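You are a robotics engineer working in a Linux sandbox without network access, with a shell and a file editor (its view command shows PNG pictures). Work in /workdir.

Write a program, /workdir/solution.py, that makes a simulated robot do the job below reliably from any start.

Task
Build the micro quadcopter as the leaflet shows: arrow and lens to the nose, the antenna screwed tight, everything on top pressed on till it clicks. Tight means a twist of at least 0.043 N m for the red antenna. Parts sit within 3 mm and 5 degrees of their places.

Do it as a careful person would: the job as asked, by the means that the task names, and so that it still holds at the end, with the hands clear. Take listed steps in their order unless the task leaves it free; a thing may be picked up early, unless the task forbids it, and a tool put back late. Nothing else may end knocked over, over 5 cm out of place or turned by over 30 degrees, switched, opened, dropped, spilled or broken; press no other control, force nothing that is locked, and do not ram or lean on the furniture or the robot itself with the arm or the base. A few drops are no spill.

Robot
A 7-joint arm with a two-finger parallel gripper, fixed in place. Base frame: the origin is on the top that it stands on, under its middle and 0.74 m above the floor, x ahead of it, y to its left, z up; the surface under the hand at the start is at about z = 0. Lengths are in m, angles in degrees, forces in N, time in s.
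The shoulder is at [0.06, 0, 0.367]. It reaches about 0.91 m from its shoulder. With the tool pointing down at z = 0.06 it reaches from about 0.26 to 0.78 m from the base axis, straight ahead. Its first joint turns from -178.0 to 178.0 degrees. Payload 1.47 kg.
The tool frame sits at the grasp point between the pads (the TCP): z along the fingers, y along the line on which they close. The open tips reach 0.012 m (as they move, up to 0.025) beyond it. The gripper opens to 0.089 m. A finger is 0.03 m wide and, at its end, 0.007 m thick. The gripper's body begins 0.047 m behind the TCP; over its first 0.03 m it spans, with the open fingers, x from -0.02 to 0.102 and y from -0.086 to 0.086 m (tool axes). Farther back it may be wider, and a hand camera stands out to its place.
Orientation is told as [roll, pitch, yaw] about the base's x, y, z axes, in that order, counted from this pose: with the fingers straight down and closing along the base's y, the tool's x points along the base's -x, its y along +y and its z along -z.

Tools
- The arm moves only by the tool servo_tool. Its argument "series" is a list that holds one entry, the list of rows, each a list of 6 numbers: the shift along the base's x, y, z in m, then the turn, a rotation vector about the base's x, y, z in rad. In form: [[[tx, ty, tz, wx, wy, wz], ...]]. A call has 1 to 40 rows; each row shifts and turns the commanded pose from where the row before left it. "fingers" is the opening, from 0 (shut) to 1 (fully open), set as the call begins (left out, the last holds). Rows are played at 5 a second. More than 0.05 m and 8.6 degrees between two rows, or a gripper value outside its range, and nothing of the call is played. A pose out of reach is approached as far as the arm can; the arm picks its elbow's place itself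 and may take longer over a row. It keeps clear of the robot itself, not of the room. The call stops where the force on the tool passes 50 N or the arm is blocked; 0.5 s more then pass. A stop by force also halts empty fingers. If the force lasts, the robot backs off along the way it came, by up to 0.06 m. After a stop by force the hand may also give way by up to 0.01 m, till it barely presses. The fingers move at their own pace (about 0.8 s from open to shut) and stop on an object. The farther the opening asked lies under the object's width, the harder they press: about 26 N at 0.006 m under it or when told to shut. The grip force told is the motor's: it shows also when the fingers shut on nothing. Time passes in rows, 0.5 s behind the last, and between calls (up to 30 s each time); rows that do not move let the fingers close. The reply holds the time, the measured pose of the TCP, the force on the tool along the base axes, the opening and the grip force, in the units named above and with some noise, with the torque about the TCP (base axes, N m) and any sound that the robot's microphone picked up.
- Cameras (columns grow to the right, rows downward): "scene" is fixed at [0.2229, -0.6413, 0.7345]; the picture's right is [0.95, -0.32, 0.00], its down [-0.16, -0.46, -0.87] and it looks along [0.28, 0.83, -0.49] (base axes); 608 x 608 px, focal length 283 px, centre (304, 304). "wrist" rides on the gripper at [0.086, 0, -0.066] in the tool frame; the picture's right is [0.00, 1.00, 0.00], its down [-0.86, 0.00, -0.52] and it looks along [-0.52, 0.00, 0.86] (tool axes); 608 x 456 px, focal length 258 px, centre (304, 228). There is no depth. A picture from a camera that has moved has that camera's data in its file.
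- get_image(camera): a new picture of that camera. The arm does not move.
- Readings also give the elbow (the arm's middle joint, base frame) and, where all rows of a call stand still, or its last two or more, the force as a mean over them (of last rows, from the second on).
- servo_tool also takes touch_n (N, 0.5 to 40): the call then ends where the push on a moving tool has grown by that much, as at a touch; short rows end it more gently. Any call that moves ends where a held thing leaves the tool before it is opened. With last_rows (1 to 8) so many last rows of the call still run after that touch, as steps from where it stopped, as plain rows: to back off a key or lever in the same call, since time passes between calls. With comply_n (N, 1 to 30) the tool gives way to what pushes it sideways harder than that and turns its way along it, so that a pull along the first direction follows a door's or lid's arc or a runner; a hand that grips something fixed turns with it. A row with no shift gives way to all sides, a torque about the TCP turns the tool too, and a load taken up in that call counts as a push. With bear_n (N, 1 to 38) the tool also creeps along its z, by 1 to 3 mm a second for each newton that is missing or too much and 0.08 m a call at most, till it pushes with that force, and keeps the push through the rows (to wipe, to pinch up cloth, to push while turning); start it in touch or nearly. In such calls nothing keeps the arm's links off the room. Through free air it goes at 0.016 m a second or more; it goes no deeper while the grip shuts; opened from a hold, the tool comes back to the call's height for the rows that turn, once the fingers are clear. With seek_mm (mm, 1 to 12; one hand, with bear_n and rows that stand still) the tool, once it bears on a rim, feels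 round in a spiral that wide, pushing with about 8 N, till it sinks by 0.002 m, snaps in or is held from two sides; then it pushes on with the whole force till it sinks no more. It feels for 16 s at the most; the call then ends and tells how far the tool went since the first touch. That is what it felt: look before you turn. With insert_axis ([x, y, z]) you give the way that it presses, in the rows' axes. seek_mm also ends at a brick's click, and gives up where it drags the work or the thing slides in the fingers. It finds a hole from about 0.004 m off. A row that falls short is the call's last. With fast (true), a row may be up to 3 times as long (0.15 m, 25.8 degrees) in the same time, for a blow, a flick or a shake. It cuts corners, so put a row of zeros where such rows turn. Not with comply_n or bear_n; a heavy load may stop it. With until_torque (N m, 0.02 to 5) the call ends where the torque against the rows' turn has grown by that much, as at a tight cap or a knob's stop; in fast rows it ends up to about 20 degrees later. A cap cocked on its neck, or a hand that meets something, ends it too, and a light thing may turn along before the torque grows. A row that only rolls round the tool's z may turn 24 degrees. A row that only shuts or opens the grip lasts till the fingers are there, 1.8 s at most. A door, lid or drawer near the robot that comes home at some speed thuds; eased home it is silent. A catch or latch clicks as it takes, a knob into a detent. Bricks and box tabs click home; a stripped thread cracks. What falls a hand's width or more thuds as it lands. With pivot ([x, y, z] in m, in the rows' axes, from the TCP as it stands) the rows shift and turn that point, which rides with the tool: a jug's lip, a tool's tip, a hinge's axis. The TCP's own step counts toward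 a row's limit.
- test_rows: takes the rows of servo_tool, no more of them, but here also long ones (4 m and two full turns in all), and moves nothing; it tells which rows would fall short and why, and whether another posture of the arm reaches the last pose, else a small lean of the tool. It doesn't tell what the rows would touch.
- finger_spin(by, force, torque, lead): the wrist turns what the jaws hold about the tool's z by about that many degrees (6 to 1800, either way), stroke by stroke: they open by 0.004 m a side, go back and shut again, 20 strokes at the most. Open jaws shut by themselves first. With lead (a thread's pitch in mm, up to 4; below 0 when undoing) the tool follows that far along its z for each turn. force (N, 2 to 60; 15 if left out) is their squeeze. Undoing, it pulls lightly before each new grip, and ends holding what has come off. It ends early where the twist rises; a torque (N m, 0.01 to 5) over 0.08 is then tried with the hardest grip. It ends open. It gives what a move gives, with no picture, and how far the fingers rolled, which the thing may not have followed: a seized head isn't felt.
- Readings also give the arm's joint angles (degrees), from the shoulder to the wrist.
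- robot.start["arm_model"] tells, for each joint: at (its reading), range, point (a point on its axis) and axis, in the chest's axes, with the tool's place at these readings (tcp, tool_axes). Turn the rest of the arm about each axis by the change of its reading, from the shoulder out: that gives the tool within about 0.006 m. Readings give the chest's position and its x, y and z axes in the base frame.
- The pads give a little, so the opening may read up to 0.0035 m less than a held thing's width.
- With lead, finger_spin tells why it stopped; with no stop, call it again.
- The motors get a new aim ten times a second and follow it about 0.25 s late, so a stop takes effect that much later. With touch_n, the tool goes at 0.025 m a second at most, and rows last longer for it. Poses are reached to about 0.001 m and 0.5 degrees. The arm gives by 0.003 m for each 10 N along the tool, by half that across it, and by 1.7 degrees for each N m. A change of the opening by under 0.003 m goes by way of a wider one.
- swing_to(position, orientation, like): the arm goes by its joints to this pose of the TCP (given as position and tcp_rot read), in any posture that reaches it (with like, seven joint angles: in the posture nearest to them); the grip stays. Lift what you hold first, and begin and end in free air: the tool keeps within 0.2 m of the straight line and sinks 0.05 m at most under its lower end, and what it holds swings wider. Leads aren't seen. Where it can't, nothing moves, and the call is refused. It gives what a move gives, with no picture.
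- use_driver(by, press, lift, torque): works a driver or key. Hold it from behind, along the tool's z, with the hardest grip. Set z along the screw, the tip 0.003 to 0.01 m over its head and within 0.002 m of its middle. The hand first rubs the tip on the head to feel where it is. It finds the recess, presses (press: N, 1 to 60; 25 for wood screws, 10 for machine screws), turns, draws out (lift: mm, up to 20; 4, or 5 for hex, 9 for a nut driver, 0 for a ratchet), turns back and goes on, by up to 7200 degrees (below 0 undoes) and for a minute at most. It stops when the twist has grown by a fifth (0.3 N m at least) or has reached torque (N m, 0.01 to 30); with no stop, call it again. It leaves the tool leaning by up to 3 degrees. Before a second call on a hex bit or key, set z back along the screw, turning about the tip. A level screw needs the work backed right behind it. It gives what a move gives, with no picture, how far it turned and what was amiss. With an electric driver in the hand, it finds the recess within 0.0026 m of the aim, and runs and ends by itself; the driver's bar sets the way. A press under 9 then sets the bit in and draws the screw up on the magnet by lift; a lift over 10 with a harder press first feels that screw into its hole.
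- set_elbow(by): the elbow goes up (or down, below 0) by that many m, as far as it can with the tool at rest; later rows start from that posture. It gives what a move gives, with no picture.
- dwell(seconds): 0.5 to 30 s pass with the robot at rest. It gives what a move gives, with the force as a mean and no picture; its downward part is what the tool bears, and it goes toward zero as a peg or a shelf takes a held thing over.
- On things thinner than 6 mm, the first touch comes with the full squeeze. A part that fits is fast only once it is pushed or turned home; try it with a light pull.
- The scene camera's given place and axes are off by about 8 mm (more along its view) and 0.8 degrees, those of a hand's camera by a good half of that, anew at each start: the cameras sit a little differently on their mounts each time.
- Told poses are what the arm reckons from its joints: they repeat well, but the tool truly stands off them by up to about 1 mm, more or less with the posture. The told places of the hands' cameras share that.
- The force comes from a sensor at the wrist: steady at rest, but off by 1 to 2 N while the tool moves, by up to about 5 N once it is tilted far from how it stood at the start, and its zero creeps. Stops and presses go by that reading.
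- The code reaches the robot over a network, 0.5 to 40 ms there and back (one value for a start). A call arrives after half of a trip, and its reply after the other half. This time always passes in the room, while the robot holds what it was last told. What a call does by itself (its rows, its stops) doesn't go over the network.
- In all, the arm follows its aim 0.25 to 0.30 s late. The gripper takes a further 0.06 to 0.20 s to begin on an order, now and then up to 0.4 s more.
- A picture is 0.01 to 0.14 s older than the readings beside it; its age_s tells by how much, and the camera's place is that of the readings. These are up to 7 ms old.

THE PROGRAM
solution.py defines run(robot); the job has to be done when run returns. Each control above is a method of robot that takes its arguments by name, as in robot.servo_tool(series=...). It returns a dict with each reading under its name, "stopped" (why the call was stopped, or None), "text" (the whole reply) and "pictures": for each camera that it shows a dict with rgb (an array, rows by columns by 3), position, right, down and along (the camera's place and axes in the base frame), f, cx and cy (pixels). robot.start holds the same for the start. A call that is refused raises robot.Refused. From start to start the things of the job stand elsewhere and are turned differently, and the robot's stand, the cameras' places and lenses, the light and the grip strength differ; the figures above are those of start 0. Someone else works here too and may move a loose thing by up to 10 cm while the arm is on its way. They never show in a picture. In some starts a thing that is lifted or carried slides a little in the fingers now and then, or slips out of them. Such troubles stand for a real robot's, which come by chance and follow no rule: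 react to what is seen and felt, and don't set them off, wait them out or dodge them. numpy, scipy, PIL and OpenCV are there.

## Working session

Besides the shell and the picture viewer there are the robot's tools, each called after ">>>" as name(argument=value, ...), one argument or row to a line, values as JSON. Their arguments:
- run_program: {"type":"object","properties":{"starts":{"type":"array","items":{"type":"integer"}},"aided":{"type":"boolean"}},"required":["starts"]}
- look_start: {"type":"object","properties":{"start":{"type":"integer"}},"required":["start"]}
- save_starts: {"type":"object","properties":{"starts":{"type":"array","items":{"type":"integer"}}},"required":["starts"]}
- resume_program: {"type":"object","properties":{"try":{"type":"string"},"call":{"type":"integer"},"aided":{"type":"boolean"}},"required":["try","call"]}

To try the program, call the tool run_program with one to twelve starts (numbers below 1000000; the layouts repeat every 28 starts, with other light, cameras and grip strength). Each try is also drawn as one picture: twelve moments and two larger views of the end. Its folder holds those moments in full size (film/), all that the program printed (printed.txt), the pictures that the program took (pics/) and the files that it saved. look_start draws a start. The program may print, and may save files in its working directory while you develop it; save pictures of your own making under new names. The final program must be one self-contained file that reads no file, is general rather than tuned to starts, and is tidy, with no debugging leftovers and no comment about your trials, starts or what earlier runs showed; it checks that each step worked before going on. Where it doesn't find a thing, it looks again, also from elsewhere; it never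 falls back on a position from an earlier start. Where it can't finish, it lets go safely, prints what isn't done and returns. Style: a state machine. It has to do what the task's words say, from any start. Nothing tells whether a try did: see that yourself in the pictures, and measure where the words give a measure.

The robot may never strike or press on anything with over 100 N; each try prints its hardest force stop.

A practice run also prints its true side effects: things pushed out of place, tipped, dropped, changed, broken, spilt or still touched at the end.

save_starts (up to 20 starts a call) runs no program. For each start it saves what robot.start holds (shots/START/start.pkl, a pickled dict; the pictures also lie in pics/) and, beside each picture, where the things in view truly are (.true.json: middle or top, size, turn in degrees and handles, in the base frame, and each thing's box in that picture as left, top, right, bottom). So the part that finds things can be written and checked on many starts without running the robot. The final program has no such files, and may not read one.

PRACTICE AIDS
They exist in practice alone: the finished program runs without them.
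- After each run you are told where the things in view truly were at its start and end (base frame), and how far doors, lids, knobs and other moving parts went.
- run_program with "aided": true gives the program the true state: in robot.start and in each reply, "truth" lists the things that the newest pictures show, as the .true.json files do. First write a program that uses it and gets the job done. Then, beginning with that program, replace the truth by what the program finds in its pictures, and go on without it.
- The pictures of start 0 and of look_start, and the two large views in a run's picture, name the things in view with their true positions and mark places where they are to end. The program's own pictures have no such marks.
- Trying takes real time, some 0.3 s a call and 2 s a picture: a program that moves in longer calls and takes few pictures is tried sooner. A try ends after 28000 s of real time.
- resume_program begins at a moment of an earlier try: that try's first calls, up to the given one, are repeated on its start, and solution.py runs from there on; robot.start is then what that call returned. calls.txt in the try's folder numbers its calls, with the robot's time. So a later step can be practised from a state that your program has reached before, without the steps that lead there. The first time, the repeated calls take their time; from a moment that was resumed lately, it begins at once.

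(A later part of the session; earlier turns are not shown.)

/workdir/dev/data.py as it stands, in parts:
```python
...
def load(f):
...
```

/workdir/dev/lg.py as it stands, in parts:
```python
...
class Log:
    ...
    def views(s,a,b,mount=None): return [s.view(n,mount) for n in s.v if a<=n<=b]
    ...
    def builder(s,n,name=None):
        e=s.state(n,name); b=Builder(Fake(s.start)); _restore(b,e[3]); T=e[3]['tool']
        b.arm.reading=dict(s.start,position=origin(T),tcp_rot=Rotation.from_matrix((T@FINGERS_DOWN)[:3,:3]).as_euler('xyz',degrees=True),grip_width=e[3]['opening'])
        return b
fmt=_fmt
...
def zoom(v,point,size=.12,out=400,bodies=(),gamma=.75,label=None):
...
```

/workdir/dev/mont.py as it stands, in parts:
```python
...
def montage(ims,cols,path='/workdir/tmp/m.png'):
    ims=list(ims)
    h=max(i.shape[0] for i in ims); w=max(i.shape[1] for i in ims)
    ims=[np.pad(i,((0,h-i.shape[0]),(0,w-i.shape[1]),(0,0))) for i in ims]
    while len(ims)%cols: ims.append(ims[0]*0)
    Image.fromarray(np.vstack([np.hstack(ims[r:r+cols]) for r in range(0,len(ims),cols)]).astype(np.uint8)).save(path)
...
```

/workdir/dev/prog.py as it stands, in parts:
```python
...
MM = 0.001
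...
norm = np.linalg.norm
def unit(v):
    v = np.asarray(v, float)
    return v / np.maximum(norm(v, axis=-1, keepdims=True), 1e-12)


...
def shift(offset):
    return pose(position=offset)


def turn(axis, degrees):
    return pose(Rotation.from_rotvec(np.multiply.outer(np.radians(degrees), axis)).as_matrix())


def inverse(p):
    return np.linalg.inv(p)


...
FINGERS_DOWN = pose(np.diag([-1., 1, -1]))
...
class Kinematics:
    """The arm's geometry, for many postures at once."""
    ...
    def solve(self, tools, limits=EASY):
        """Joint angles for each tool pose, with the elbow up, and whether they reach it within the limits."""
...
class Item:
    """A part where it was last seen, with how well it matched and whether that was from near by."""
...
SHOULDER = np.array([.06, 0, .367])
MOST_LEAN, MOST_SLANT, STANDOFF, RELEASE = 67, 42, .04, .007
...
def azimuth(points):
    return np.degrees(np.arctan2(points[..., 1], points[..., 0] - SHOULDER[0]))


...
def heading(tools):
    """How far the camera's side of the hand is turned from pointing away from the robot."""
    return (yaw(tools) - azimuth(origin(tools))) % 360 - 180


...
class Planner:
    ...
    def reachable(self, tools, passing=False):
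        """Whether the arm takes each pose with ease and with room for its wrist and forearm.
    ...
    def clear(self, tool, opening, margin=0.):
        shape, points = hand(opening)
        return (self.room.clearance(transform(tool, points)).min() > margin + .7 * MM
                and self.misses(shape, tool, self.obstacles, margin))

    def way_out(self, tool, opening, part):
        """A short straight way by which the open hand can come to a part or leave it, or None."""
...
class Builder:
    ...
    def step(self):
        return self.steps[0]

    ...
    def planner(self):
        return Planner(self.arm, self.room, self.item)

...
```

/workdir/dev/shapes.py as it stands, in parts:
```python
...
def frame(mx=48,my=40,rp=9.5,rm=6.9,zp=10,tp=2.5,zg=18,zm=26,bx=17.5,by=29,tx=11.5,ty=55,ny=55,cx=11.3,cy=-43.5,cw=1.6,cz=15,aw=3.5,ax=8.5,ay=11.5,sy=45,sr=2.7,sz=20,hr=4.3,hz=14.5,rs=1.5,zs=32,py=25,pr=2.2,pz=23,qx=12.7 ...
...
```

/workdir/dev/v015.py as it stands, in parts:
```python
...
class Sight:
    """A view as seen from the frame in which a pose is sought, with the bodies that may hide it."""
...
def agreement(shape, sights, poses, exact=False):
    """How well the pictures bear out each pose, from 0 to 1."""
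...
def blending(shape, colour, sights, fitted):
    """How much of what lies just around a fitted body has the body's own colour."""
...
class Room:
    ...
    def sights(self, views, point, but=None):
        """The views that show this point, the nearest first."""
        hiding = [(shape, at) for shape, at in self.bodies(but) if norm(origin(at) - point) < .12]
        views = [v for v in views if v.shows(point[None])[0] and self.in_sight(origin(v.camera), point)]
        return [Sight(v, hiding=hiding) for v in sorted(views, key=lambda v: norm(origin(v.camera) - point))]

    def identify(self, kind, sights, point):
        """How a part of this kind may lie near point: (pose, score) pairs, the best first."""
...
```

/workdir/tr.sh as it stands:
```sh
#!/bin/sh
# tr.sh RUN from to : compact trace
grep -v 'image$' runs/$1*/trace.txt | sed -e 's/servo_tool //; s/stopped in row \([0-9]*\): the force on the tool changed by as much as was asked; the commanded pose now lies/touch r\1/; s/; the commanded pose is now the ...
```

>>> run_program(
  starts=[3,7,2,17],
)

```text
start 3: the program ran to its end; ended at 736 s after 466 calls; force stops 0; side effects: none; picture: runs/020_start3/film.png
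truly, at the start (base frame, m): green flight controller middle [0.616, 0.145, 0.025], turned 93.0 degrees; blue camera middle [0.262, 0.181, 0.01], turned -113.0 degrees; yellow cover middle [0.229, -0.024, 0.013], turned -60.0 degrees; slim purple battery middle [0.319, -0.131, 0.01], turned 146.0 degrees; red antenna middle [0.351, 0.25, 0.03], turned -150.0 degrees; white duct middle [0.693, 0.218, 0.029], turned -48.0 degrees; white duct middle [0.625, 0.314, 0.029], turned 123.0 degrees; white duct middle [0.782, 0.31, 0.026], turned -17.0 degrees; white duct middle [0.451, 0.343, 0.023], turned -73.0 degrees; orange propeller middle [0.453, 0.262, 0.025], turned -133.0 degrees; orange propeller middle [0.291, 0.113, 0.025], turned -58.0 degrees; green propeller middle [0.401, 0.105, 0.025], turned 80.0 degrees; green propeller middle [0.567, 0.073, 0.025], turned -141.0 degrees; quadcopter leaflet middle [0.676, -0.035, 0.133], turned -136.0 degrees; carbon frame middle [0.499, 0.173, 0.042], turned -135.0 degrees; blue jig board middle [0.499, 0.173, 0.017], turned -135.0 degrees
truly, at the end (base frame, m): blue camera middle [0.462, 0.209, 0.047], turned -134.0 degrees; yellow cover middle [0.499, 0.173, 0.05], turned -135.0 degrees; slim purple battery middle [0.499, 0.173, 0.066], turned -136.0 degrees; red antenna middle [0.532, 0.14, 0.072], turned -175.0 degrees; white duct middle [0.434, 0.167, 0.048], turned -15.0 degrees; white duct middle [0.505, 0.238, 0.048], turned -15.0 degrees; white duct middle [0.493, 0.108, 0.048], turned -14.0 degrees; white duct middle [0.564, 0.179, 0.048], turned 105.0 degrees; orange propeller middle [0.493, 0.108, 0.058], turned -135.0 degrees; orange propeller middle [0.505, 0.238, 0.058], turned 44.0 degrees;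 green propeller middle [0.564, 0.179, 0.058], turned 45.0 degrees; green propeller middle [0.434, 0.167, 0.058], turned -135.0 degrees; carbon frame middle [0.499, 0.173, 0.042], turned -135.0 degrees; blue jig board middle [0.499, 0.173, 0.017], turned -135.0 degrees; quadcopter leaflet middle [0.676, -0.035, 0.133], turned -136.0 degrees
GRIP: the fingers missed the flight controller
The quadcopter is built.
clock 736.3 calls 466 cpu 61 rss 299

start 7: the program ran to its end; ended at 894 s after 562 calls; force stops 0; side effects: none; picture: runs/020_start7/film.png
truly, at the start (base frame, m): green flight controller middle [0.723, 0.18, 0.025], turned -19.0 degrees; blue camera middle [0.802, 0.163, 0.01], turned -78.0 degrees; yellow cover middle [0.723, 0.068, 0.017], turned -66.0 degrees; slim purple battery middle [0.667, 0.168, 0.028], turned 177.0 degrees; red antenna middle [0.398, 0.331, 0.048], turned -177.0 degrees; white duct middle [0.425, 0.063, 0.02], turned -129.0 degrees; white duct middle [0.308, 0.05, 0.011], turned -113.0 degrees; white duct middle [0.317, 0.166, 0.029], turned -47.0 degrees; white duct middle [0.319, 0.333, 0.029], turned -24.0 degrees; orange propeller middle [0.801, 0.257, 0.007], turned 101.0 degrees; orange propeller middle [0.762, 0.363, 0.025], turned 113.0 degrees; green propeller middle [0.517, 0.073, 0.007], turned 166.0 degrees; green propeller middle [0.497, 0.346, 0.025], turned 114.0 degrees; carbon frame middle [0.475, 0.23, 0.042], turned 0.0 degrees; landing pad middle [-0.02, 0.266, 0.001], its own corners [[-0.187, 0.109, 0.001], [0.14, 0.105, 0.001], [0.139, 0.435, 0.001], [-0.043, 0.325, 0.001]], 88% lying open; quadcopter leaflet middle [0.499, 0.502, 0.133], turned 1.0 degrees
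truly, at the end (base frame, m): blue camera middle [0.475, 0.178, 0.047], turned 0.0 degrees; yellow cover middle [0.475, 0.23, 0.05], turned 0.0 degrees; slim purple battery middle [0.475, 0.23, 0.066], turned 0.0 degrees; red antenna middle [0.475, 0.277, 0.072], turned -8.0 degrees; white duct middle [0.525, 0.188, 0.048], turned -122.0 degrees; white duct middle [0.525, 0.272, 0.048], turned -122.0 degrees; white duct middle [0.425, 0.272, 0.048], turned -119.0 degrees; white duct middle [0.425, 0.188, 0.048], turned 120.0 degrees; orange propeller middle [0.525, 0.272, 0.058], turned -1.0 degrees; orange propeller middle [0.425, 0.188, 0.058], turned -179.0 degrees; green propeller middle [0.525, 0.188, 0.058], turned -180.0 degrees; green propeller middle [0.425, 0.272, 0.058], turned -180.0 degrees; carbon frame middle [0.475, 0.23, 0.042], turned 0.0 degrees; blue jig board middle [0.475, 0.23, 0.017], turned 0.0 degrees; quadcopter leaflet middle [0.499, 0.502, 0.133], turned 1.0 degrees
INSPECT: the duct is not where it was seen
SEAT: the orange propeller slipped out of the fingers
GRIP: the fingers missed the green propeller
GRIP: the green propeller is not in the fingers as it should be
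The quadcopter is built.
clock 893.9 calls 562 cpu 77 rss 301

start 2: the program ran to its end; ended at 168 s after 123 calls; force stops 0; side effects: none; picture: runs/020_start2/film.png
truly, at the start (base frame, m): green flight controller middle [0.568, 0.11, 0.007], turned 21.0 degrees; blue camera middle [0.476, 0.185, 0.028], turned -116.0 degrees; yellow cover middle [0.509, 0.287, 0.031], turned 123.0 degrees; slim purple battery middle [0.607, 0.264, 0.028], turned 149.0 degrees; red antenna middle [0.175, 0.16, 0.027], turned -86.0 degrees; white duct middle [0.202, 0.245, 0.029], turned -22.0 degrees; white duct middle [0.266, 0.102, 0.011], turned 90.0 degrees; white duct middle [0.261, 0.381, 0.029], turned -86.0 degrees; orange propeller middle [0.659, 0.313, 0.007], turned -62.0 degrees; orange propeller middle [0.271, 0.182, 0.025], turned 15.0 degrees; green propeller middle [0.337, 0.115, 0.007], turned -119.0 degrees; carbon frame middle [0.325, 0.28, 0.042], turned 0.0 degrees; blue jig board middle [0.325, 0.28, 0.017], turned 0.0 degrees
truly, at the end (base frame, m): green flight controller middle [0.605, 0.094, 0.007], turned -74.0 degrees; blue camera middle [0.476, 0.185, 0.028], turned -116.0 degrees; yellow cover middle [0.509, 0.287, 0.031], turned 123.0 degrees; slim purple battery middle [0.607, 0.264, 0.028], turned 149.0 degrees; red antenna middle [0.175, 0.16, 0.027], turned -86.0 degrees; white duct middle [0.202, 0.245, 0.029], turned -22.0 degrees; white duct middle [0.266, 0.102, 0.011], turned 90.0 degrees; white duct middle [0.085, 0.305, 0.029], turned 0.0 degrees; white duct middle [0.261, 0.381, 0.029], turned -86.0 degrees; orange propeller middle [0.659, 0.313, 0.007], turned -62.0 degrees; orange propeller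 middle [0.271, 0.182, 0.025], turned 15.0 degrees; green propeller middle [0.126, 0.229, 0.025], turned 132.0 degrees; green propeller middle [0.337, 0.115, 0.007], turned -119.0 degrees; carbon frame middle [0.325, 0.28, 0.042], turned 0.0 degrees; quadcopter leaflet middle [0.316, 0.544, 0.133], turned 3.0 degrees; blue jig board middle [0.325, 0.28, 0.017], turned 0.0 degrees
SEAT: the flight controller cannot go to its seat as it is held
SEAT: the flight controller cannot go to its seat as it is held
SEAT: the flight controller cannot go to its seat as it is held
SEAT: the flight controller cannot go to its seat as it is held
Not done: flight controller, camera, cover, battery, antenna, duct, duct, duct, duct, orange propeller, green propeller, green propeller, orange propeller.
clock 167.8 calls 123 cpu 29 rss 200

start 17: the program ran to its end; ended at 153 s after 97 calls; force stops 0; side effects: none; picture: runs/020_start17/film.png
truly, at the start (base frame, m): green flight controller middle [0.65, 0.288, 0.025], turned -18.0 degrees; blue camera middle [0.207, 0.366, 0.028], turned 122.0 degrees; yellow cover middle [0.518, 0.114, 0.024], turned -21.0 degrees; slim purple battery middle [0.701, 0.114, 0.009], turned 117.0 degrees; red antenna middle [0.611, 0.389, 0.048], turned 140.0 degrees; white duct middle [0.425, 0.097, 0.011], turned 5.0 degrees; white duct middle [0.305, 0.317, 0.029], turned -45.0 degrees; white duct middle [0.185, 0.305, 0.029], turned 0.0 degrees; white duct middle [0.332, 0.106, 0.011], turned -118.0 degrees; orange propeller middle [0.745, 0.217, 0.007], turned 3.0 degrees; orange propeller middle [0.615, 0.119, 0.007], turned -2.0 degrees; green propeller middle [0.443, 0.382, 0.025], turned 124.0 degrees;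 green propeller middle [0.666, 0.396, 0.025], turned -98.0 degrees
truly, at the end (base frame, m): green flight controller middle [0.65, 0.288, 0.025], turned -18.0 degrees; blue camera middle [0.207, 0.366, 0.028], turned 122.0 degrees; yellow cover middle [0.518, 0.114, 0.024], turned -21.0 degrees; slim purple battery middle [0.701, 0.114, 0.009], turned 117.0 degrees; red antenna middle [0.611, 0.389, 0.048], turned 140.0 degrees; white duct middle [0.425, 0.097, 0.011], turned 5.0 degrees; white duct middle [0.305, 0.317, 0.029], turned -45.0 degrees; white duct middle [0.185, 0.305, 0.029], turned 0.0 degrees; white duct middle [0.332, 0.106, 0.011], turned -118.0 degrees; orange propeller middle [0.745, 0.217, 0.007], turned 3.0 degrees; orange propeller middle [0.615, 0.119, 0.007], turned -2.0 degrees; green propeller middle [0.443, 0.382, 0.025], turned 124.0 degrees; green propeller middle [0.666, 0.396, 0.025], turned -98.0 degrees; carbon frame middle [0.425, 0.28, 0.042], turned 0.0 degrees; blue jig board middle [0.425, 0.28, 0.017], turned 0.0 degrees; quadcopter leaflet middle [0.367, 0.547, 0.133], turned -4.0 degrees
INSPECT: the flight controller is not where it was seen
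INSPECT: the flight controller is not where it was seen
Not done: flight controller, camera, cover, battery, antenna, duct, duct, duct, duct, orange propeller, green propeller, green propeller, orange propeller.
clock 152.6 calls 97 cpu 34 rss 200
```

```bash
cd /workdir; ./tr.sh 020_start2/ 0 80 220 2>/dev/null || true; ls runs | tail -4; sed -i 's#runs/$1\*/trace.txt#runs/$1/trace.txt#' tr.sh; ./tr.sh 020_start2 20 80 230
```

```text
020_start17
020_start2
020_start3
020_start7
  #21 t=21.8 15 {fingers: 1.0} p=[0.3325,0.2894,0.1285] rot=[0.3,0.0,-135.3] F=[-0.1,0.2,-0.6] w=0.0888 g=0.0 j=[38,10,8,144,-4,26,5]
  #24 t=26.0 18 {fingers: 1.0} p=[0.3145,0.2865,0.1286] rot=[-0.1,0.0,-14.9] F=[0.4,-0.1,-0.3] w=0.0888 g=0.0 j=[28,8,20,147,-6,26,-112]
  #27 t=32.9 31 {fingers: 1.0} p=[0.3291,0.2753,0.1281] rot=[0.2,0.0,120.1] F=[-0.1,-0.1,0.2] w=0.0888 g=0.1 j=[48,8,-2,147,1,26,105]
  discover 19.1s frame (325.1,278.9,26.0) tilt 0.0 yaw -0.1
     flight controller (567.9,108.1,0.0) tilt 0.0 yaw 20.2 0.55
     camera (481.0,181.0,18.0) tilt 0.0 yaw -116.0 0.81
     cover (509.2,285.1,18.0) tilt 0.0 yaw 122.7 0.65
     battery (607.3,262.2,18.0) tilt 0.0 yaw 149.4 0.68
     antenna (144.9,156.9,27.8) tilt 90.0 yaw -84.9 0.58
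     duct (85.4,304.1,18.0) tilt 0.0 yaw 0.5 0.66
     duct (261.1,379.9,18.0) tilt 0.0 yaw 34.1 0.65
     duct (202.0,244.3,19.0) tilt 0.3 yaw -20.7 0.62
     duct (264.7,99.5,0.0) tilt 0.0 yaw -86.5 0.35
     orange propeller (659.5,311.2,0.1) tilt 0.0 yaw -61.4 0.87
     orange propeller (270.8,180.9,18.1) tilt 0.0 yaw -164.9 0.76
     green propeller (126.1,228.9,19.1) tilt 3.0 yaw 131.9 0.79
     green propeller (336.9,114.0,0.1) tilt 0.0 yaw -119.2 0.66
== choose #28 t=32.9 tries=0 built=0 
== inspect #28 t=32.9 tries=0 built=0 flight controller (567.9,108.1,0.0) tilt 0.0 yaw 20.2 score 0.55
  #30 t=58.0 18 {fingers: 1.0} p=[0.5742,0.1094,0.0887] rot=[0.0,-0.1,164.9] F=[0.1,0.0,-0.4] w=0.0888 g=0.1 j=[16,33,-4,115,5,32,24]
  #33 t=62.3 18 {fingers: 1.0} p=[0.5635,0.1144,0.0878] rot=[-0.1,0.1,-74.9] F=[0.2,-0.1,0.3] w=0.0888 g=0.2 j=[-7,34,20,117,-20,33,-78]
== grip #34 t=62.3 tries=0 built=0 flight controller (567.4,108.5,0.0) tilt 0.0 yaw 20.4 score 0.60
  grip_for 0.3s direct=True w=32.6 open=48.6 lean=0 slant=0 heading=98 at=[-0.  0. 26.]
  #35 t=64.3 1 {fingers: 0.547} p=[0.5637,0.1145,0.088] rot=[0.0,0.1,-74.9] F=[0.4,-0.2,0.1] w=0.0488 g=0.0 j=[-7,34,20,117,-20,33,-78]
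  #37 t=65.5 3 p=[0.5675,0.1097,0.0664] rot=[0.1,0.1,-69.5] F=[0.3,-0.3,0.1] w=0.0488 g=0.0 j=[-8,37,19,116,-23,31,-82]
  confirm True (567.5,108.4,0.0) tilt 0.0 yaw 20.2
  #40 t=68.0 9 {touch_n: 4} p=[0.5675,0.1099,0.0259] rot=[0.1,0.1,-69.5] F=[0.1,0.0,-0.4] w=0.0488 g=0.1 j=[-5,43,16,114,-25,27,-81]
  #41 t=68.8 1 {touch_n: 4} p=[0.5675,0.1099,0.0256] rot=[0.1,0.1,-70.0] F=[0.1,0.0,0.0] w=0.0488 g=0.1 j=[-5,43,16,114,-25,27,-80]
  #42 t=70.4 1 {fingers: 0.0} p=[0.5676,0.1097,0.0257] rot=[0.1,0.1,-70.0] F=[0.1,0.1,-0.1] w=0.0328 g=27.7 j=[-5,43,16,114,-25,27,-80]
  #43 t=72.0 5 p=[0.5673,0.1086,0.0654] rot=[0.1,0.1,-70.0] F=[0.1,-0.3,-0.4] w=0.0328 g=28.2 j=[-8,37,19,116,-23,31,-82]
  hold moved 0.26 turned 0.5 score 0.43 part (567.9,107.4,39.8) tilt 0.1 yaw 19.8
== seat #44 t=72.0 tries=0 built=0 flight controller (567.5,108.4,0.0) tilt 0.0 yaw 20.2 score 0.60
  !! seat: the flight controller cannot go to its seat as it is held
== set_down #44 t=72.0 tries=1 built=0 flight controller (567.5,108.4,0.0) tilt 0.0 yaw 20.2 score 0.60
  #46 t=75.9 15 p=[0.6059,0.0932,0.0496] rot=[0.1,0.0,-171.3] F=[0.0,-0.1,0.1] w=0.0328 g=28.0 j=[10,42,-1,107,1,31,0]
  hold moved 0.18 turned 0.7 score 0.51 part (604.7,92.7,24.1) tilt 0.6 yaw -81.9
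  #48 t=77.8 6 {touch_n: 3} p=[0.6063,0.0936,0.0288] rot=[0.1,0.0,-171.3] F=[-0.1,-0.2,0.0] w=0.0328 g=27.8 j=[10,45,-1,106,1,29,0]
  #49 t=79.7 5 {touch_n: 2} p=[0.6062,0.0934,0.026] rot=[0.1,0.0,-171.3] F=[-0.2,0.1,0.3] w=0.0328 g=27.6 j=[10,45,-1,106,1,29,0] STOP touch r5 on the rows line,as far along as the tool got
  #50 t=80.6 1 {fingers: 0.524} p=[0.6062,0.0934,0.0259] rot=[0.1,0.0,-171.3] F=[0.0,0.1,0.2] w=0.0468 g=0.0 j=[10,45,-1,106,1,29,0]
  #51 t=82.0 4 p=[0.6056,0.093,0.0654] rot=[0.1,0.0,-171.3] F=[0.2,-0.1,0.0] w=0.0468 g=0.1 j=[10,40,-1,108,1,33,0]
== inspect #51 t=82.0 tries=2 built=0 flight controller (605.0,92.9,0.5) tilt 0.6 yaw -81.9 score 0.60
  #53 t=83.2 3 {fingers: 1.0} p=[0.6103,0.0966,0.0893] rot=[0.2,-0.2,-165.4] F=[0.2,0.3,-0.3] w=0.0888 g=0.1 j=[10,37,0,107,-1,36,-4]
  #56 t=87.2 17 {fingers: 1.0} p=[0.6061,0.0861,0.0886] rot=[0.0,-0.3,74.9] F=[0.0,-0.5,0.0] w=0.0888 g=0.1 j=[30,39,-23,108,24,38,98]
== grip #57 t=87.2 tries=2 built=0 flight controller (605.3,92.6,1.0) tilt 1.4 yaw -81.2 score 0.60
  grip_for 0.2s direct=True w=32.6 open=48.6 lean=1 slant=0 heading=-1 at=[-0.  0. 26.]
  #58 t=89.1 1 {fingers: 0.547} p=[0.6061,0.0861,0.0887] rot=[0.0,-0.3,75.0] F=[-0.1,-0.2,0.0] w=0.0488 g=0.0 j=[30,39,-23,108,24,38,98]
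  #60 t=93.1 17 p=[0.6056,0.0928,0.0671] rot=[1.5,0.2,-171.3] F=[0.0,0.2,0.0] w=0.0488 g=0.0 j=[11,39,-1,108,-1,32,2]
  confirm True (605.0,92.8,0.0) tilt 0.0 yaw -81.9
  #63 t=95.7 9 {touch_n: 4} p=[0.6054,0.0926,0.0257] rot=[0.4,0.0,-171.6] F=[0.3,0.0,0.2] w=0.0488 g=0.1 j=[10,45,0,106,0,29,2]
  #64 t=97.3 1 {fingers: 0.0} p=[0.6055,0.0925,0.0255] rot=[0.1,-0.1,-171.8] F=[0.1,-0.3,0.0] w=0.0328 g=27.9 j=[10,45,0,106,0,29,2]
  #65 t=98.8 5 p=[0.6039,0.0928,0.0654] rot=[0.1,-0.1,-171.8] F=[-0.1,0.0,-0.4] w=0.0328 g=27.9 j=[10,40,0,108,0,33,2]
  hold moved 0.24 turned 0.3 score 0.50 part (603.6,92.6,39.9) tilt 0.2 yaw -82.1
== seat #66 t=98.8 tries=2 built=0 flight controller (605.0,92.8,0.0) tilt 0.0 yaw -81.9 score 0.60
  !! seat: the flight controller cannot go to its seat as it is held
== set_down #66 t=98.8 tries=3 built=0 flight controller (605.0,92.8,0.0) tilt 0.0 yaw -81.9 score 0.60
  #68 t=100.4 4 p=[0.6055,0.0934,0.0509] rot=[0.1,0.0,-163.7] F=[0.1,-0.1,0.0] w=0.0328 g=27.6 j=[8,42,2,107,-2,31,-5]
  hold moved 0.14 turned 0.4 score 0.50 part (605.4,93.2,25.5) tilt 0.4 yaw -74.3
  #70 t=102.3 6 {touch_n: 3} p=[0.6051,0.0934,0.028] rot=[0.1,0.0,-163.7] F=[-0.1,0.0,0.1] w=0.0328 g=27.9 j=[8,45,1,106,-2,29,-5]
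  #71 t=103.9 4 {touch_n: 2} p=[0.6052,0.0937,0.0256] rot=[0.1,0.0,-163.7] F=[0.0,0.0,0.6] w=0.0328 g=28.2 j=[8,45,1,106,-2,29,-5] STOP touch r4 on the rows line,as far along as the tool got
  #72 t=105.1 1 {fingers: 0.524} p=[0.6047,0.0937,0.0255] rot=[0.4,0.0,-163.7] F=[0.3,-0.4,0.0] w=0.0468 g=0.1 j=[9,45,1,106,-2,28,-5]
  #73 t=106.5 4 p=[0.6044,0.0936,0.0661] rot=[0.6,0.1,-163.7] F=[0.4,-0.9,0.0] w=0.0468 g=0.1 j=[9,39,1,108,-2,32,-4]
== inspect #73 t=106.5 tries=4 built=0 flight controller (605.1,93.5,0.2) tilt 0.4 yaw -74.3 score 0.60
  #75 t=107.7 3 {fingers: 1.0} p=[0.6097,0.0971,0.0882] rot=[0.1,-0.3,-164.9] F=[0.6,0.2,0.1] w=0.0888 g=0.1 j=[9,38,1,107,-2,36,-4]
  #78 t=112.0 18 {fingers: 1.0} p=[0.6047,0.0874,0.088] rot=[0.1,-0.1,74.8] F=[0.3,-0.2,-0.2] w=0.0888 g=0.0 j=[30,39,-22,108,23,38,99]
```

```bash
cd /workdir && grep -v 'image$' runs/020_start17/trace.txt | grep -v servo_tool | cut -c1-200 | head -150
```

```text
== find_frame #0 t=0 tries=0 built=0 
  #2 t=4.6 swing_to  {} p=[0.4136, 0.2824, 0.34] rot=[0.1, 0.0, -141.5] F=[-0.2, -0.4, 0.2] w=0.0889 g=0.0 j=[33, -4, 5, 119, 0, 65, 0]
  discover 18.9s frame (426.8,279.8,26.0) tilt 0.0 yaw -0.2
     flight controller (651.7,286.9,18.0) tilt 0.0 yaw -17.9 0.58
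     camera (203.6,363.9,18.0) tilt 0.0 yaw 120.7 0.70
     cover (513.1,119.9,15.7) tilt 48.3 yaw -20.1 0.68
     battery (704.4,103.5,8.3) tilt 90.0 yaw 157.3 0.66
     antenna (613.6,388.3,18.0) tilt 0.0 yaw 162.2 0.72
     duct (307.0,317.2,18.0) tilt 0.0 yaw 75.6 0.68
     duct (186.4,305.7,18.0) tilt 0.0 yaw 0.1 0.60
     duct (425.4,95.3,0.0) tilt 0.0 yaw -115.6 0.43
     duct (333.0,104.8,0.0) tilt 0.0 yaw -171.3 0.40
     orange propeller (746.5,215.6,0.1) tilt 0.0 yaw -176.5 0.80
     orange propeller (618.5,117.1,14.6) tilt 158.0 yaw 178.1 0.77
     green propeller (445.2,381.8,18.1) tilt 0.0 yaw 123.4 0.85
     green propeller (668.4,395.0,18.1) tilt 0.0 yaw 81.1 0.77
== choose #28 t=33.1 tries=0 built=0 
== inspect #28 t=33.1 tries=0 built=0 flight controller (651.7,286.9,18.0) tilt 0.0 yaw -17.9 score 0.58
  !! inspect: the flight controller is not where it was seen
== choose #40 t=74.6 tries=1 built=0 flight controller (651.7,286.9,18.0) tilt 0.0 yaw -17.9 score 0.58
== survey #40 t=74.6 tries=1 built=0 
  discover 1.9s frame (426.8,279.8,26.0) tilt 0.0 yaw -0.2
     camera (203.6,363.9,18.0) tilt 0.0 yaw 120.7 0.70
     cover (513.1,119.9,15.7) tilt 48.3 yaw -20.1 0.68
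     battery (704.4,103.5,8.3) tilt 90.0 yaw 157.3 0.66
     antenna (613.0,388.1,18.0) tilt 0.0 yaw 155.1 0.58
     duct (307.0,317.2,18.0) tilt 0.0 yaw 75.6 0.68
     duct (186.4,305.7,18.0) tilt 0.0 yaw 0.1 0.60
     duct (425.4,95.3,0.0) tilt 0.0 yaw -115.6 0.43
     duct (333.0,104.8,0.0) tilt 0.0 yaw -171.3 0.40
     orange propeller (746.5,215.6,0.1) tilt 0.0 yaw -176.5 0.80
     orange propeller (618.5,117.1,14.6) tilt 158.0 yaw 178.1 0.77
     green propeller (445.2,381.8,18.1) tilt 0.0 yaw 123.4 0.85
     green propeller (666.5,397.4,14.3) tilt 1.7 yaw 81.3 0.69
== choose #55 t=93.3 tries=3 built=0 
== survey #55 t=93.3 tries=3 built=0 
  discover 1.5s frame (426.8,279.8,26.0) tilt 0.0 yaw -0.2
     camera (203.6,363.9,18.0) tilt 0.0 yaw 120.7 0.70
     cover (513.1,119.9,15.7) tilt 48.3 yaw -20.1 0.68
     battery (704.4,103.5,8.3) tilt 90.0 yaw 157.3 0.66
     antenna (613.0,388.1,18.0) tilt 0.0 yaw 155.1 0.58
     duct (307.0,317.2,18.0) tilt 0.0 yaw 75.6 0.68
     duct (186.4,305.7,18.0) tilt 0.0 yaw 0.1 0.60
     duct (425.4,95.3,0.0) tilt 0.0 yaw -115.6 0.43
     duct (333.0,104.8,0.0) tilt 0.0 yaw -171.3 0.40
     orange propeller (746.5,215.6,0.1) tilt 0.0 yaw -176.5 0.80
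     orange propeller (618.5,117.1,14.6) tilt 158.0 yaw 178.1 0.77
     green propeller (445.2,381.8,18.1) tilt 0.0 yaw 123.4 0.85
     green propeller (666.5,397.4,14.3) tilt 1.7 yaw 81.3 0.69
== choose #68 t=108.7 tries=5 built=0 
== survey #68 t=108.7 tries=5 built=0 
  discover 0.5s frame (426.8,279.8,26.0) tilt 0.0 yaw -0.2
     camera (203.6,363.9,18.0) tilt 0.0 yaw 120.7 0.70
     cover (513.1,119.9,15.7) tilt 48.3 yaw -20.1 0.68
     battery (704.4,103.5,8.3) tilt 90.0 yaw 157.3 0.66
     antenna (613.0,388.1,18.0) tilt 0.0 yaw 155.1 0.58
     duct (307.0,317.2,18.0) tilt 0.0 yaw 75.6 0.68
     duct (186.4,305.7,18.0) tilt 0.0 yaw 0.1 0.60
     duct (425.4,95.3,0.0) tilt 0.0 yaw -115.6 0.43
     duct (333.0,104.8,0.0) tilt 0.0 yaw -171.3 0.40
     orange propeller (746.5,215.6,0.1) tilt 0.0 yaw -176.5 0.80
     orange propeller (618.5,117.1,14.6) tilt 158.0 yaw 178.1 0.77
     green propeller (445.2,381.8,18.1) tilt 0.0 yaw 123.4 0.85
     green propeller (666.5,397.4,14.3) tilt 1.7 yaw 81.3 0.69
     flight controller (651.0,286.1,18.0) tilt 0.0 yaw -18.0 0.55
== choose #83 t=127.2 tries=7 built=0 
== inspect #83 t=127.2 tries=7 built=0 flight controller (651.0,286.1,18.0) tilt 0.0 yaw -18.0 score 0.55
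  !! inspect: the flight controller is not where it was seen
== finish #95 t=148.2 tries=8 built=0 flight controller (651.0,286.1,18.0) tilt 0.0 yaw -18.0 score 0.55
```

```bash
cd /workdir && cat dev/lg.py && cat > tmp/d1.py <<'EOF'
import sys; sys.path.insert(0,'/workdir/dev')
from lg import *
L=Log('020_start2'); b=L.builder(44,'seat')
P=b.planner(); step=b.step
for name,grip,margin in (('plan',b.plan.tool,0),('hold',inverse(b.hold),-1.5*MM)):
    print(name,fmt(grip))
    seats=b.room.frame@step.seats
    for seat in seats:
        tools=shift(np.outer([0,.008,.018,.03],Z))@seat@grip
        print([P.clear(t,b.plan.width,margin) for t in tools], P.way_out(shift(-margin*Z)@tools[0],b.plan.width+RELEASE,Item(step.kind,seat)), P.reachable(tools[:1]), P.arm.kinematics.solve(tools[:1]), heading(tools[0]))
EOF
python tmp/d1.py
```

```text
import sys,time,pickle,glob,re; sys.path.insert(0,'/workdir/dev')
import importlib, prog
from prog import *
from mont import montage
from off import overlay, text
from PIL import Image
exec(open('/workdir/dev/trace.py').read())
np.set_printoptions(precision=2,suppress=True,linewidth=160)
class Fake:
    Refused=type('Refused',(Exception,),{})
    def __init__(s,start): s.start=start
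    def test_rows(s,**k): return {}
class Log:
    def __init__(s,name):
        s.dir=sorted(glob.glob(f'/workdir/runs/{name}'))[0]; s.e=[]
        with open(s.dir+'/log.pkl','rb') as f:
            while True:
                try: s.e.append(pickle.load(f))
                except EOFError: break
        s.start=s.e[0][1]
        s.v={e[1]:e for e in s.e if e[0]=='view'}
        s.states=[e for e in s.e if e[0]=='state']
        fs=sorted(glob.glob(s.dir+'/pics/*_wrist.png'),key=lambda f:int(f.split('/')[-1].split('_')[0]))
        s.files=dict(zip(list(s.v)[::-1],fs[::-1]))
    def rgb(s,n): return np.array(Image.open(s.files[n]).convert('RGB'))
    def view(s,n,mount=None):
        _,n,tool,op,m,gains,f,c=s.v[n]
        return View(dict(f=f,cx=c[0],cy=c[1],rgb=s.rgb(n)),tool,op,m if mount is None else mount,gains)
    def views(s,a,b,mount=None): return [s.view(n,mount) for n in s.v if a<=n<=b]
    def state(s,n,name=None):
        return [e for e in s.states if e[2]<=n and (name is None or e[1]==name)][-1]
    def builder(s,n,name=None):
        e=s.state(n,name); b=Builder(Fake(s.start)); _restore(b,e[3]); T=e[3]['tool']
        b.arm.reading=dict(s.start,position=origin(T),tcp_rot=Rotation.from_matrix((T@FINGERS_DOWN)[:3,:3]).as_euler('xyz',degrees=True),grip_width=e[3]['opening'])
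        return b
fmt=_fmt
def whole(v,bodies=(),scale=1,gamma=.75,label=None):
    im=cv2.resize((255*np.clip(v.rgb/255.,0,1)**gamma).astype(np.uint8),None,fx=scale,fy=scale,interpolation=cv2.INTER_CUBIC)
    for shape,T in bodies:
        o,_,local=Sight(v).features(shape,T[None],True); P=transform(local,o[...,:3])[0]
        for p in v.pixels(P[P[:,2]>.02])*scale: cv2.circle(im,(int(p[0]),int(p[1])),0,(255,0,255),-1)
    im=im[::-1,::-1].copy()
    return text(im,label) if label else im
def zoom(v,point,size=.12,out=400,bodies=(),gamma=.75,label=None):
    loc=transform(inverse(v.camera),np.array(point)[None])[0]; c=v.pixels(loc); w=size*v.focal/max(loc[2],.05); s=out/w
    A=np.array([[s,0,out/2-s*(c[0]-.5)],[0,s,out/2-s*(c[1]-.5)]])
    im=cv2.warpAffine(v.rgb,A,(out,out),flags=cv2.INTER_CUBIC); im=(255*np.clip(im/255.,0,1)**gamma).astype(np.uint8)
    for shape,T in bodies:
        o,_,local=Sight(v).features(shape,T[None],True); P=transform(local,o[...,:3])[0]
        for p in (v.pixels(P[P[:,2]>.02])-c)*s+out/2: cv2.circle(im,(int(round(p[0])),int(round(p[1]))),1,(255,0,255),-1)
    im=im[::-1,::-1].copy()
    return text(im,label) if label else im
def flat(v,T,cx,cy,size,z=0,out=600,step=.01,gamma=.75):
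    g=(np.arange(out)-out/2+.5)*size/out; Xg,Yg=np.meshgrid(g+cx,cy-g)
    P=transform(T,np.stack([Xg,Yg,Xg*0+z],-1)); im=v.sample(v.project(P),method=cv2.INTER_CUBIC)
    im=(255*np.clip(im/255.,0,1)**gamma).astype(np.uint8).copy()
    for x in np.arange(np.ceil((cx-size/2)/step),np.floor((cx+size/2)/step)+1)*step:
        for y in np.arange(np.ceil((cy-size/2)/step),np.floor((cy+size/2)/step)+1)*step:
            cv2.drawMarker(im,(int((x-cx)/size*out+out/2),int((cy-y)/size*out+out/2)),(255,0,255) if round(x/step)%5 or round(y/step)%5 else (0,255,0),cv2.MARKER_CROSS,3)
    return im
plan (-0.0,0.0,26.0) tilt 180.0 yaw 90.0
[np.True_, np.True_, np.True_, np.True_] [-0.    0.    0.04] [ True] (array([[ 46.47,  20.37,   0.02, 145.64,   0.02,  14.03, -43.47]]), array([ True])) 43.41501565246537
hold (-0.3,1.3,25.6) tilt 179.8 yaw 90.2
[np.True_, np.True_, np.True_, np.True_] [-0.   -0.    0.04] [False] (array([[ 46.77,  20.49,  -0.11, 145.6 ,  -0.37,  13.8 , -43.15]]), array([False])) 43.49229034812274
```

```bash
cd /workdir && cat > tmp/d2.py <<'EOF'
import sys,json; sys.path.insert(0,'/workdir/dev')
from lg import *
for n in range(28):
    st=pickle.load(open(f'shots/{n}/start.pkl','rb')); K=Kinematics(st)
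    if n==0: print(st['arm_model']['range'])
    th={}
    for f in glob.glob(f'shots/{n}/**/*.true.json',recursive=True):
        d=json.load(open(f)); d=d if isinstance(d,list) else d.get('things',d)
        for t in d: th[t['name']]=t
    t=th.get('carbon frame') or th.get('blue jig board')
    if t is None: print(n,'none'); continue
    c=np.array(t.get('centre',t.get('middle'))); u=unit((c-SHOULDER)*(1,1,0))
    P=[np.r_[c[:2],.063],np.r_[(c-.065*u)[:2],.064],np.r_[(c+.065*u)[:2],.064]]
    T=np.array([shift(p)@turn(Z,azimuth(p)+180)@FINGERS_DOWN for p in P])
    j,ok=K.solve(T)
    print(n,c[:2],'r %.2f'%norm((c-SHOULDER)[:2]),j[:,3].round(),j[:,5].round(),ok)
EOF
python tmp/d2.py
```

```text
[[-175.0, 175.0], [-116.0, 118.0], [-175.0, 175.0], [-3.0, 181.0], [-175.0, 175.0], [-95.0, 178.0], [-175.0, 175.0]]
0 [0.38 0.28] r 0.42 [138. 151. 124.] [18. 11. 25.] [ True False  True]
1 [0.42 0.28] r 0.46 [130. 144. 115.] [22. 15. 29.] [ True  True  True]
2 [0.33 0.28] r 0.39 [145. 158. 132.] [14.  8. 21.] [ True False  True]
3 [0.5  0.17] r 0.47 [127. 141. 112.] [23. 16. 30.] [ True  True  True]
4 [0.42 0.28] r 0.46 [130. 144. 115.] [22. 15. 29.] [ True  True  True]
5 [0.42 0.28] r 0.46 [130. 144. 115.] [22. 15. 29.] [ True  True  True]
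6 [0.47 0.28] r 0.50 [121. 135. 104.] [26. 19. 34.] [ True  True  True]
7 [0.47 0.23] r 0.47 [127. 141. 111.] [23. 17. 31.] [ True  True  True]
8 [ 0.46 -0.07] r 0.41 [141. 154. 127.] [16. 10. 23.] [ True False  True]
9 [0.42 0.28] r 0.46 [130. 144. 115.] [22. 15. 29.] [ True  True  True]
10 [0.47 0.28] r 0.50 [121. 135. 104.] [26. 19. 34.] [ True  True  True]
11 [0.53 0.23] r 0.52 [116. 131.  99.] [28. 21. 36.] [ True  True  True]
12 [0.42 0.28] r 0.46 [130. 144. 115.] [22. 15. 29.] [ True  True  True]
13 [0.47 0.23] r 0.47 [127. 141. 111.] [23. 17. 31.] [ True  True  True]
14 [0.47 0.28] r 0.50 [121. 135. 104.] [26. 19. 34.] [ True  True  True]
15 [0.47 0.23] r 0.47 [127. 141. 111.] [23. 17. 31.] [ True  True  True]
16 none
17 none
18 [0.38 0.28] r 0.42 [138. 151. 124.] [18. 11. 25.] [ True False  True]
19 [0.42 0.28] r 0.46 [130. 144. 115.] [22. 15. 29.] [ True  True  True]
20 [0.38 0.28] r 0.42 [138. 151. 124.] [18. 11. 25.] [ True False  True]
21 [0.47 0.28] r 0.50 [121. 135. 104.] [26. 19. 34.] [ True  True  True]
22 [0.47 0.23] r 0.47 [127. 141. 111.] [23. 17. 31.] [ True  True  True]
23 [0.33 0.28] r 0.39 [146. 158. 132.] [14.  8. 21.] [ True False  True]
24 [0.38 0.23] r 0.39 [145. 157. 131.] [14.  8. 21.] [ True False  True]
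25 none
26 [0.42 0.28] r 0.46 [130. 144. 115.] [22. 15. 29.] [ True  True  True]
27 [0.38 0.28] r 0.42 [138. 151. 124.] [18. 11. 25.] [ True False  True]
```

```bash
cd /workdir && grep -n "class Kinematics" -A38 dev/v015.py | grep -n -i "limit\|EASY\|inside\|easy" ; cat > tmp/d3.py <<'EOF'
import sys; sys.path.insert(0,'/workdir/dev')
from lg import *
L=Log('020_start17'); b=L.builder(28,'inspect'); it=b.item; room=b.room
V=L.views(29,40); ims=[]
for k in range(2,5):
    t=time.time(); fits=room.identify(it.kind,room.sights(V[:k],it.centre,it),it.centre); print(k,[(fmt(p),round(s,2)) for p,s in fits[:3]],time.time()-t)
for v in V:
    print('agree',agreement(it.kind.shape,[Sight(v)],fits[0][0][None],True), blending(it.kind.shape,it.kind.colour,[Sight(v)],fits[0][0]))
    ims+=[zoom(v,it.centre,.09,330),]
ims+=[zoom(v,it.centre,.09,330,[(it.kind.shape,fits[0][0])]) for v in V]
montage(ims,4)
EOF
python tmp/d3.py
```

```text
3:697-    EASY = np.array([[-165, 165], [-100, 105], [-60, 60], [31, 170], [-140, 140], [-82, 165], [-165, 165]])
34:728-        inside = ((joints > self.EASY[:, 0]) & (joints < self.EASY[:, 1])).all(1)
35:729-        return joints, inside & (norm(error, axis=1) < MM)
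2 [('(649.9,287.4,14.5) tilt 1.0 yaw -18.1', np.float64(0.44)), ('(650.1,287.0,18.0) tilt 0.0 yaw 161.4', np.float64(0.37)), ('(649.7,287.3,21.6) tilt 179.5 yaw -18.4', np.float64(0.28))] 0.7907195091247559
3 [('(648.6,287.3,18.0) tilt 0.0 yaw -15.8', np.float64(0.36)), ('(648.4,287.3,18.0) tilt 0.0 yaw 162.7', np.float64(0.36)), ('(649.4,287.2,21.5) tilt 178.5 yaw -18.4', np.float64(0.25))] 0.46690988540649414
4 [('(649.1,287.0,18.0) tilt 0.0 yaw -16.9', np.float64(0.37)), ('(649.3,287.0,18.0) tilt 0.0 yaw 162.2', np.float64(0.36)), ('(649.4,286.9,21.6) tilt 177.8 yaw 161.5', np.float64(0.25))] 0.6191284656524658
agree [0.41] 0.08237757481319803
agree [0.35] 0.12577490875686426
agree [0.41] 0.0351562465940203
agree [0.41] 0.0623765596201722
```

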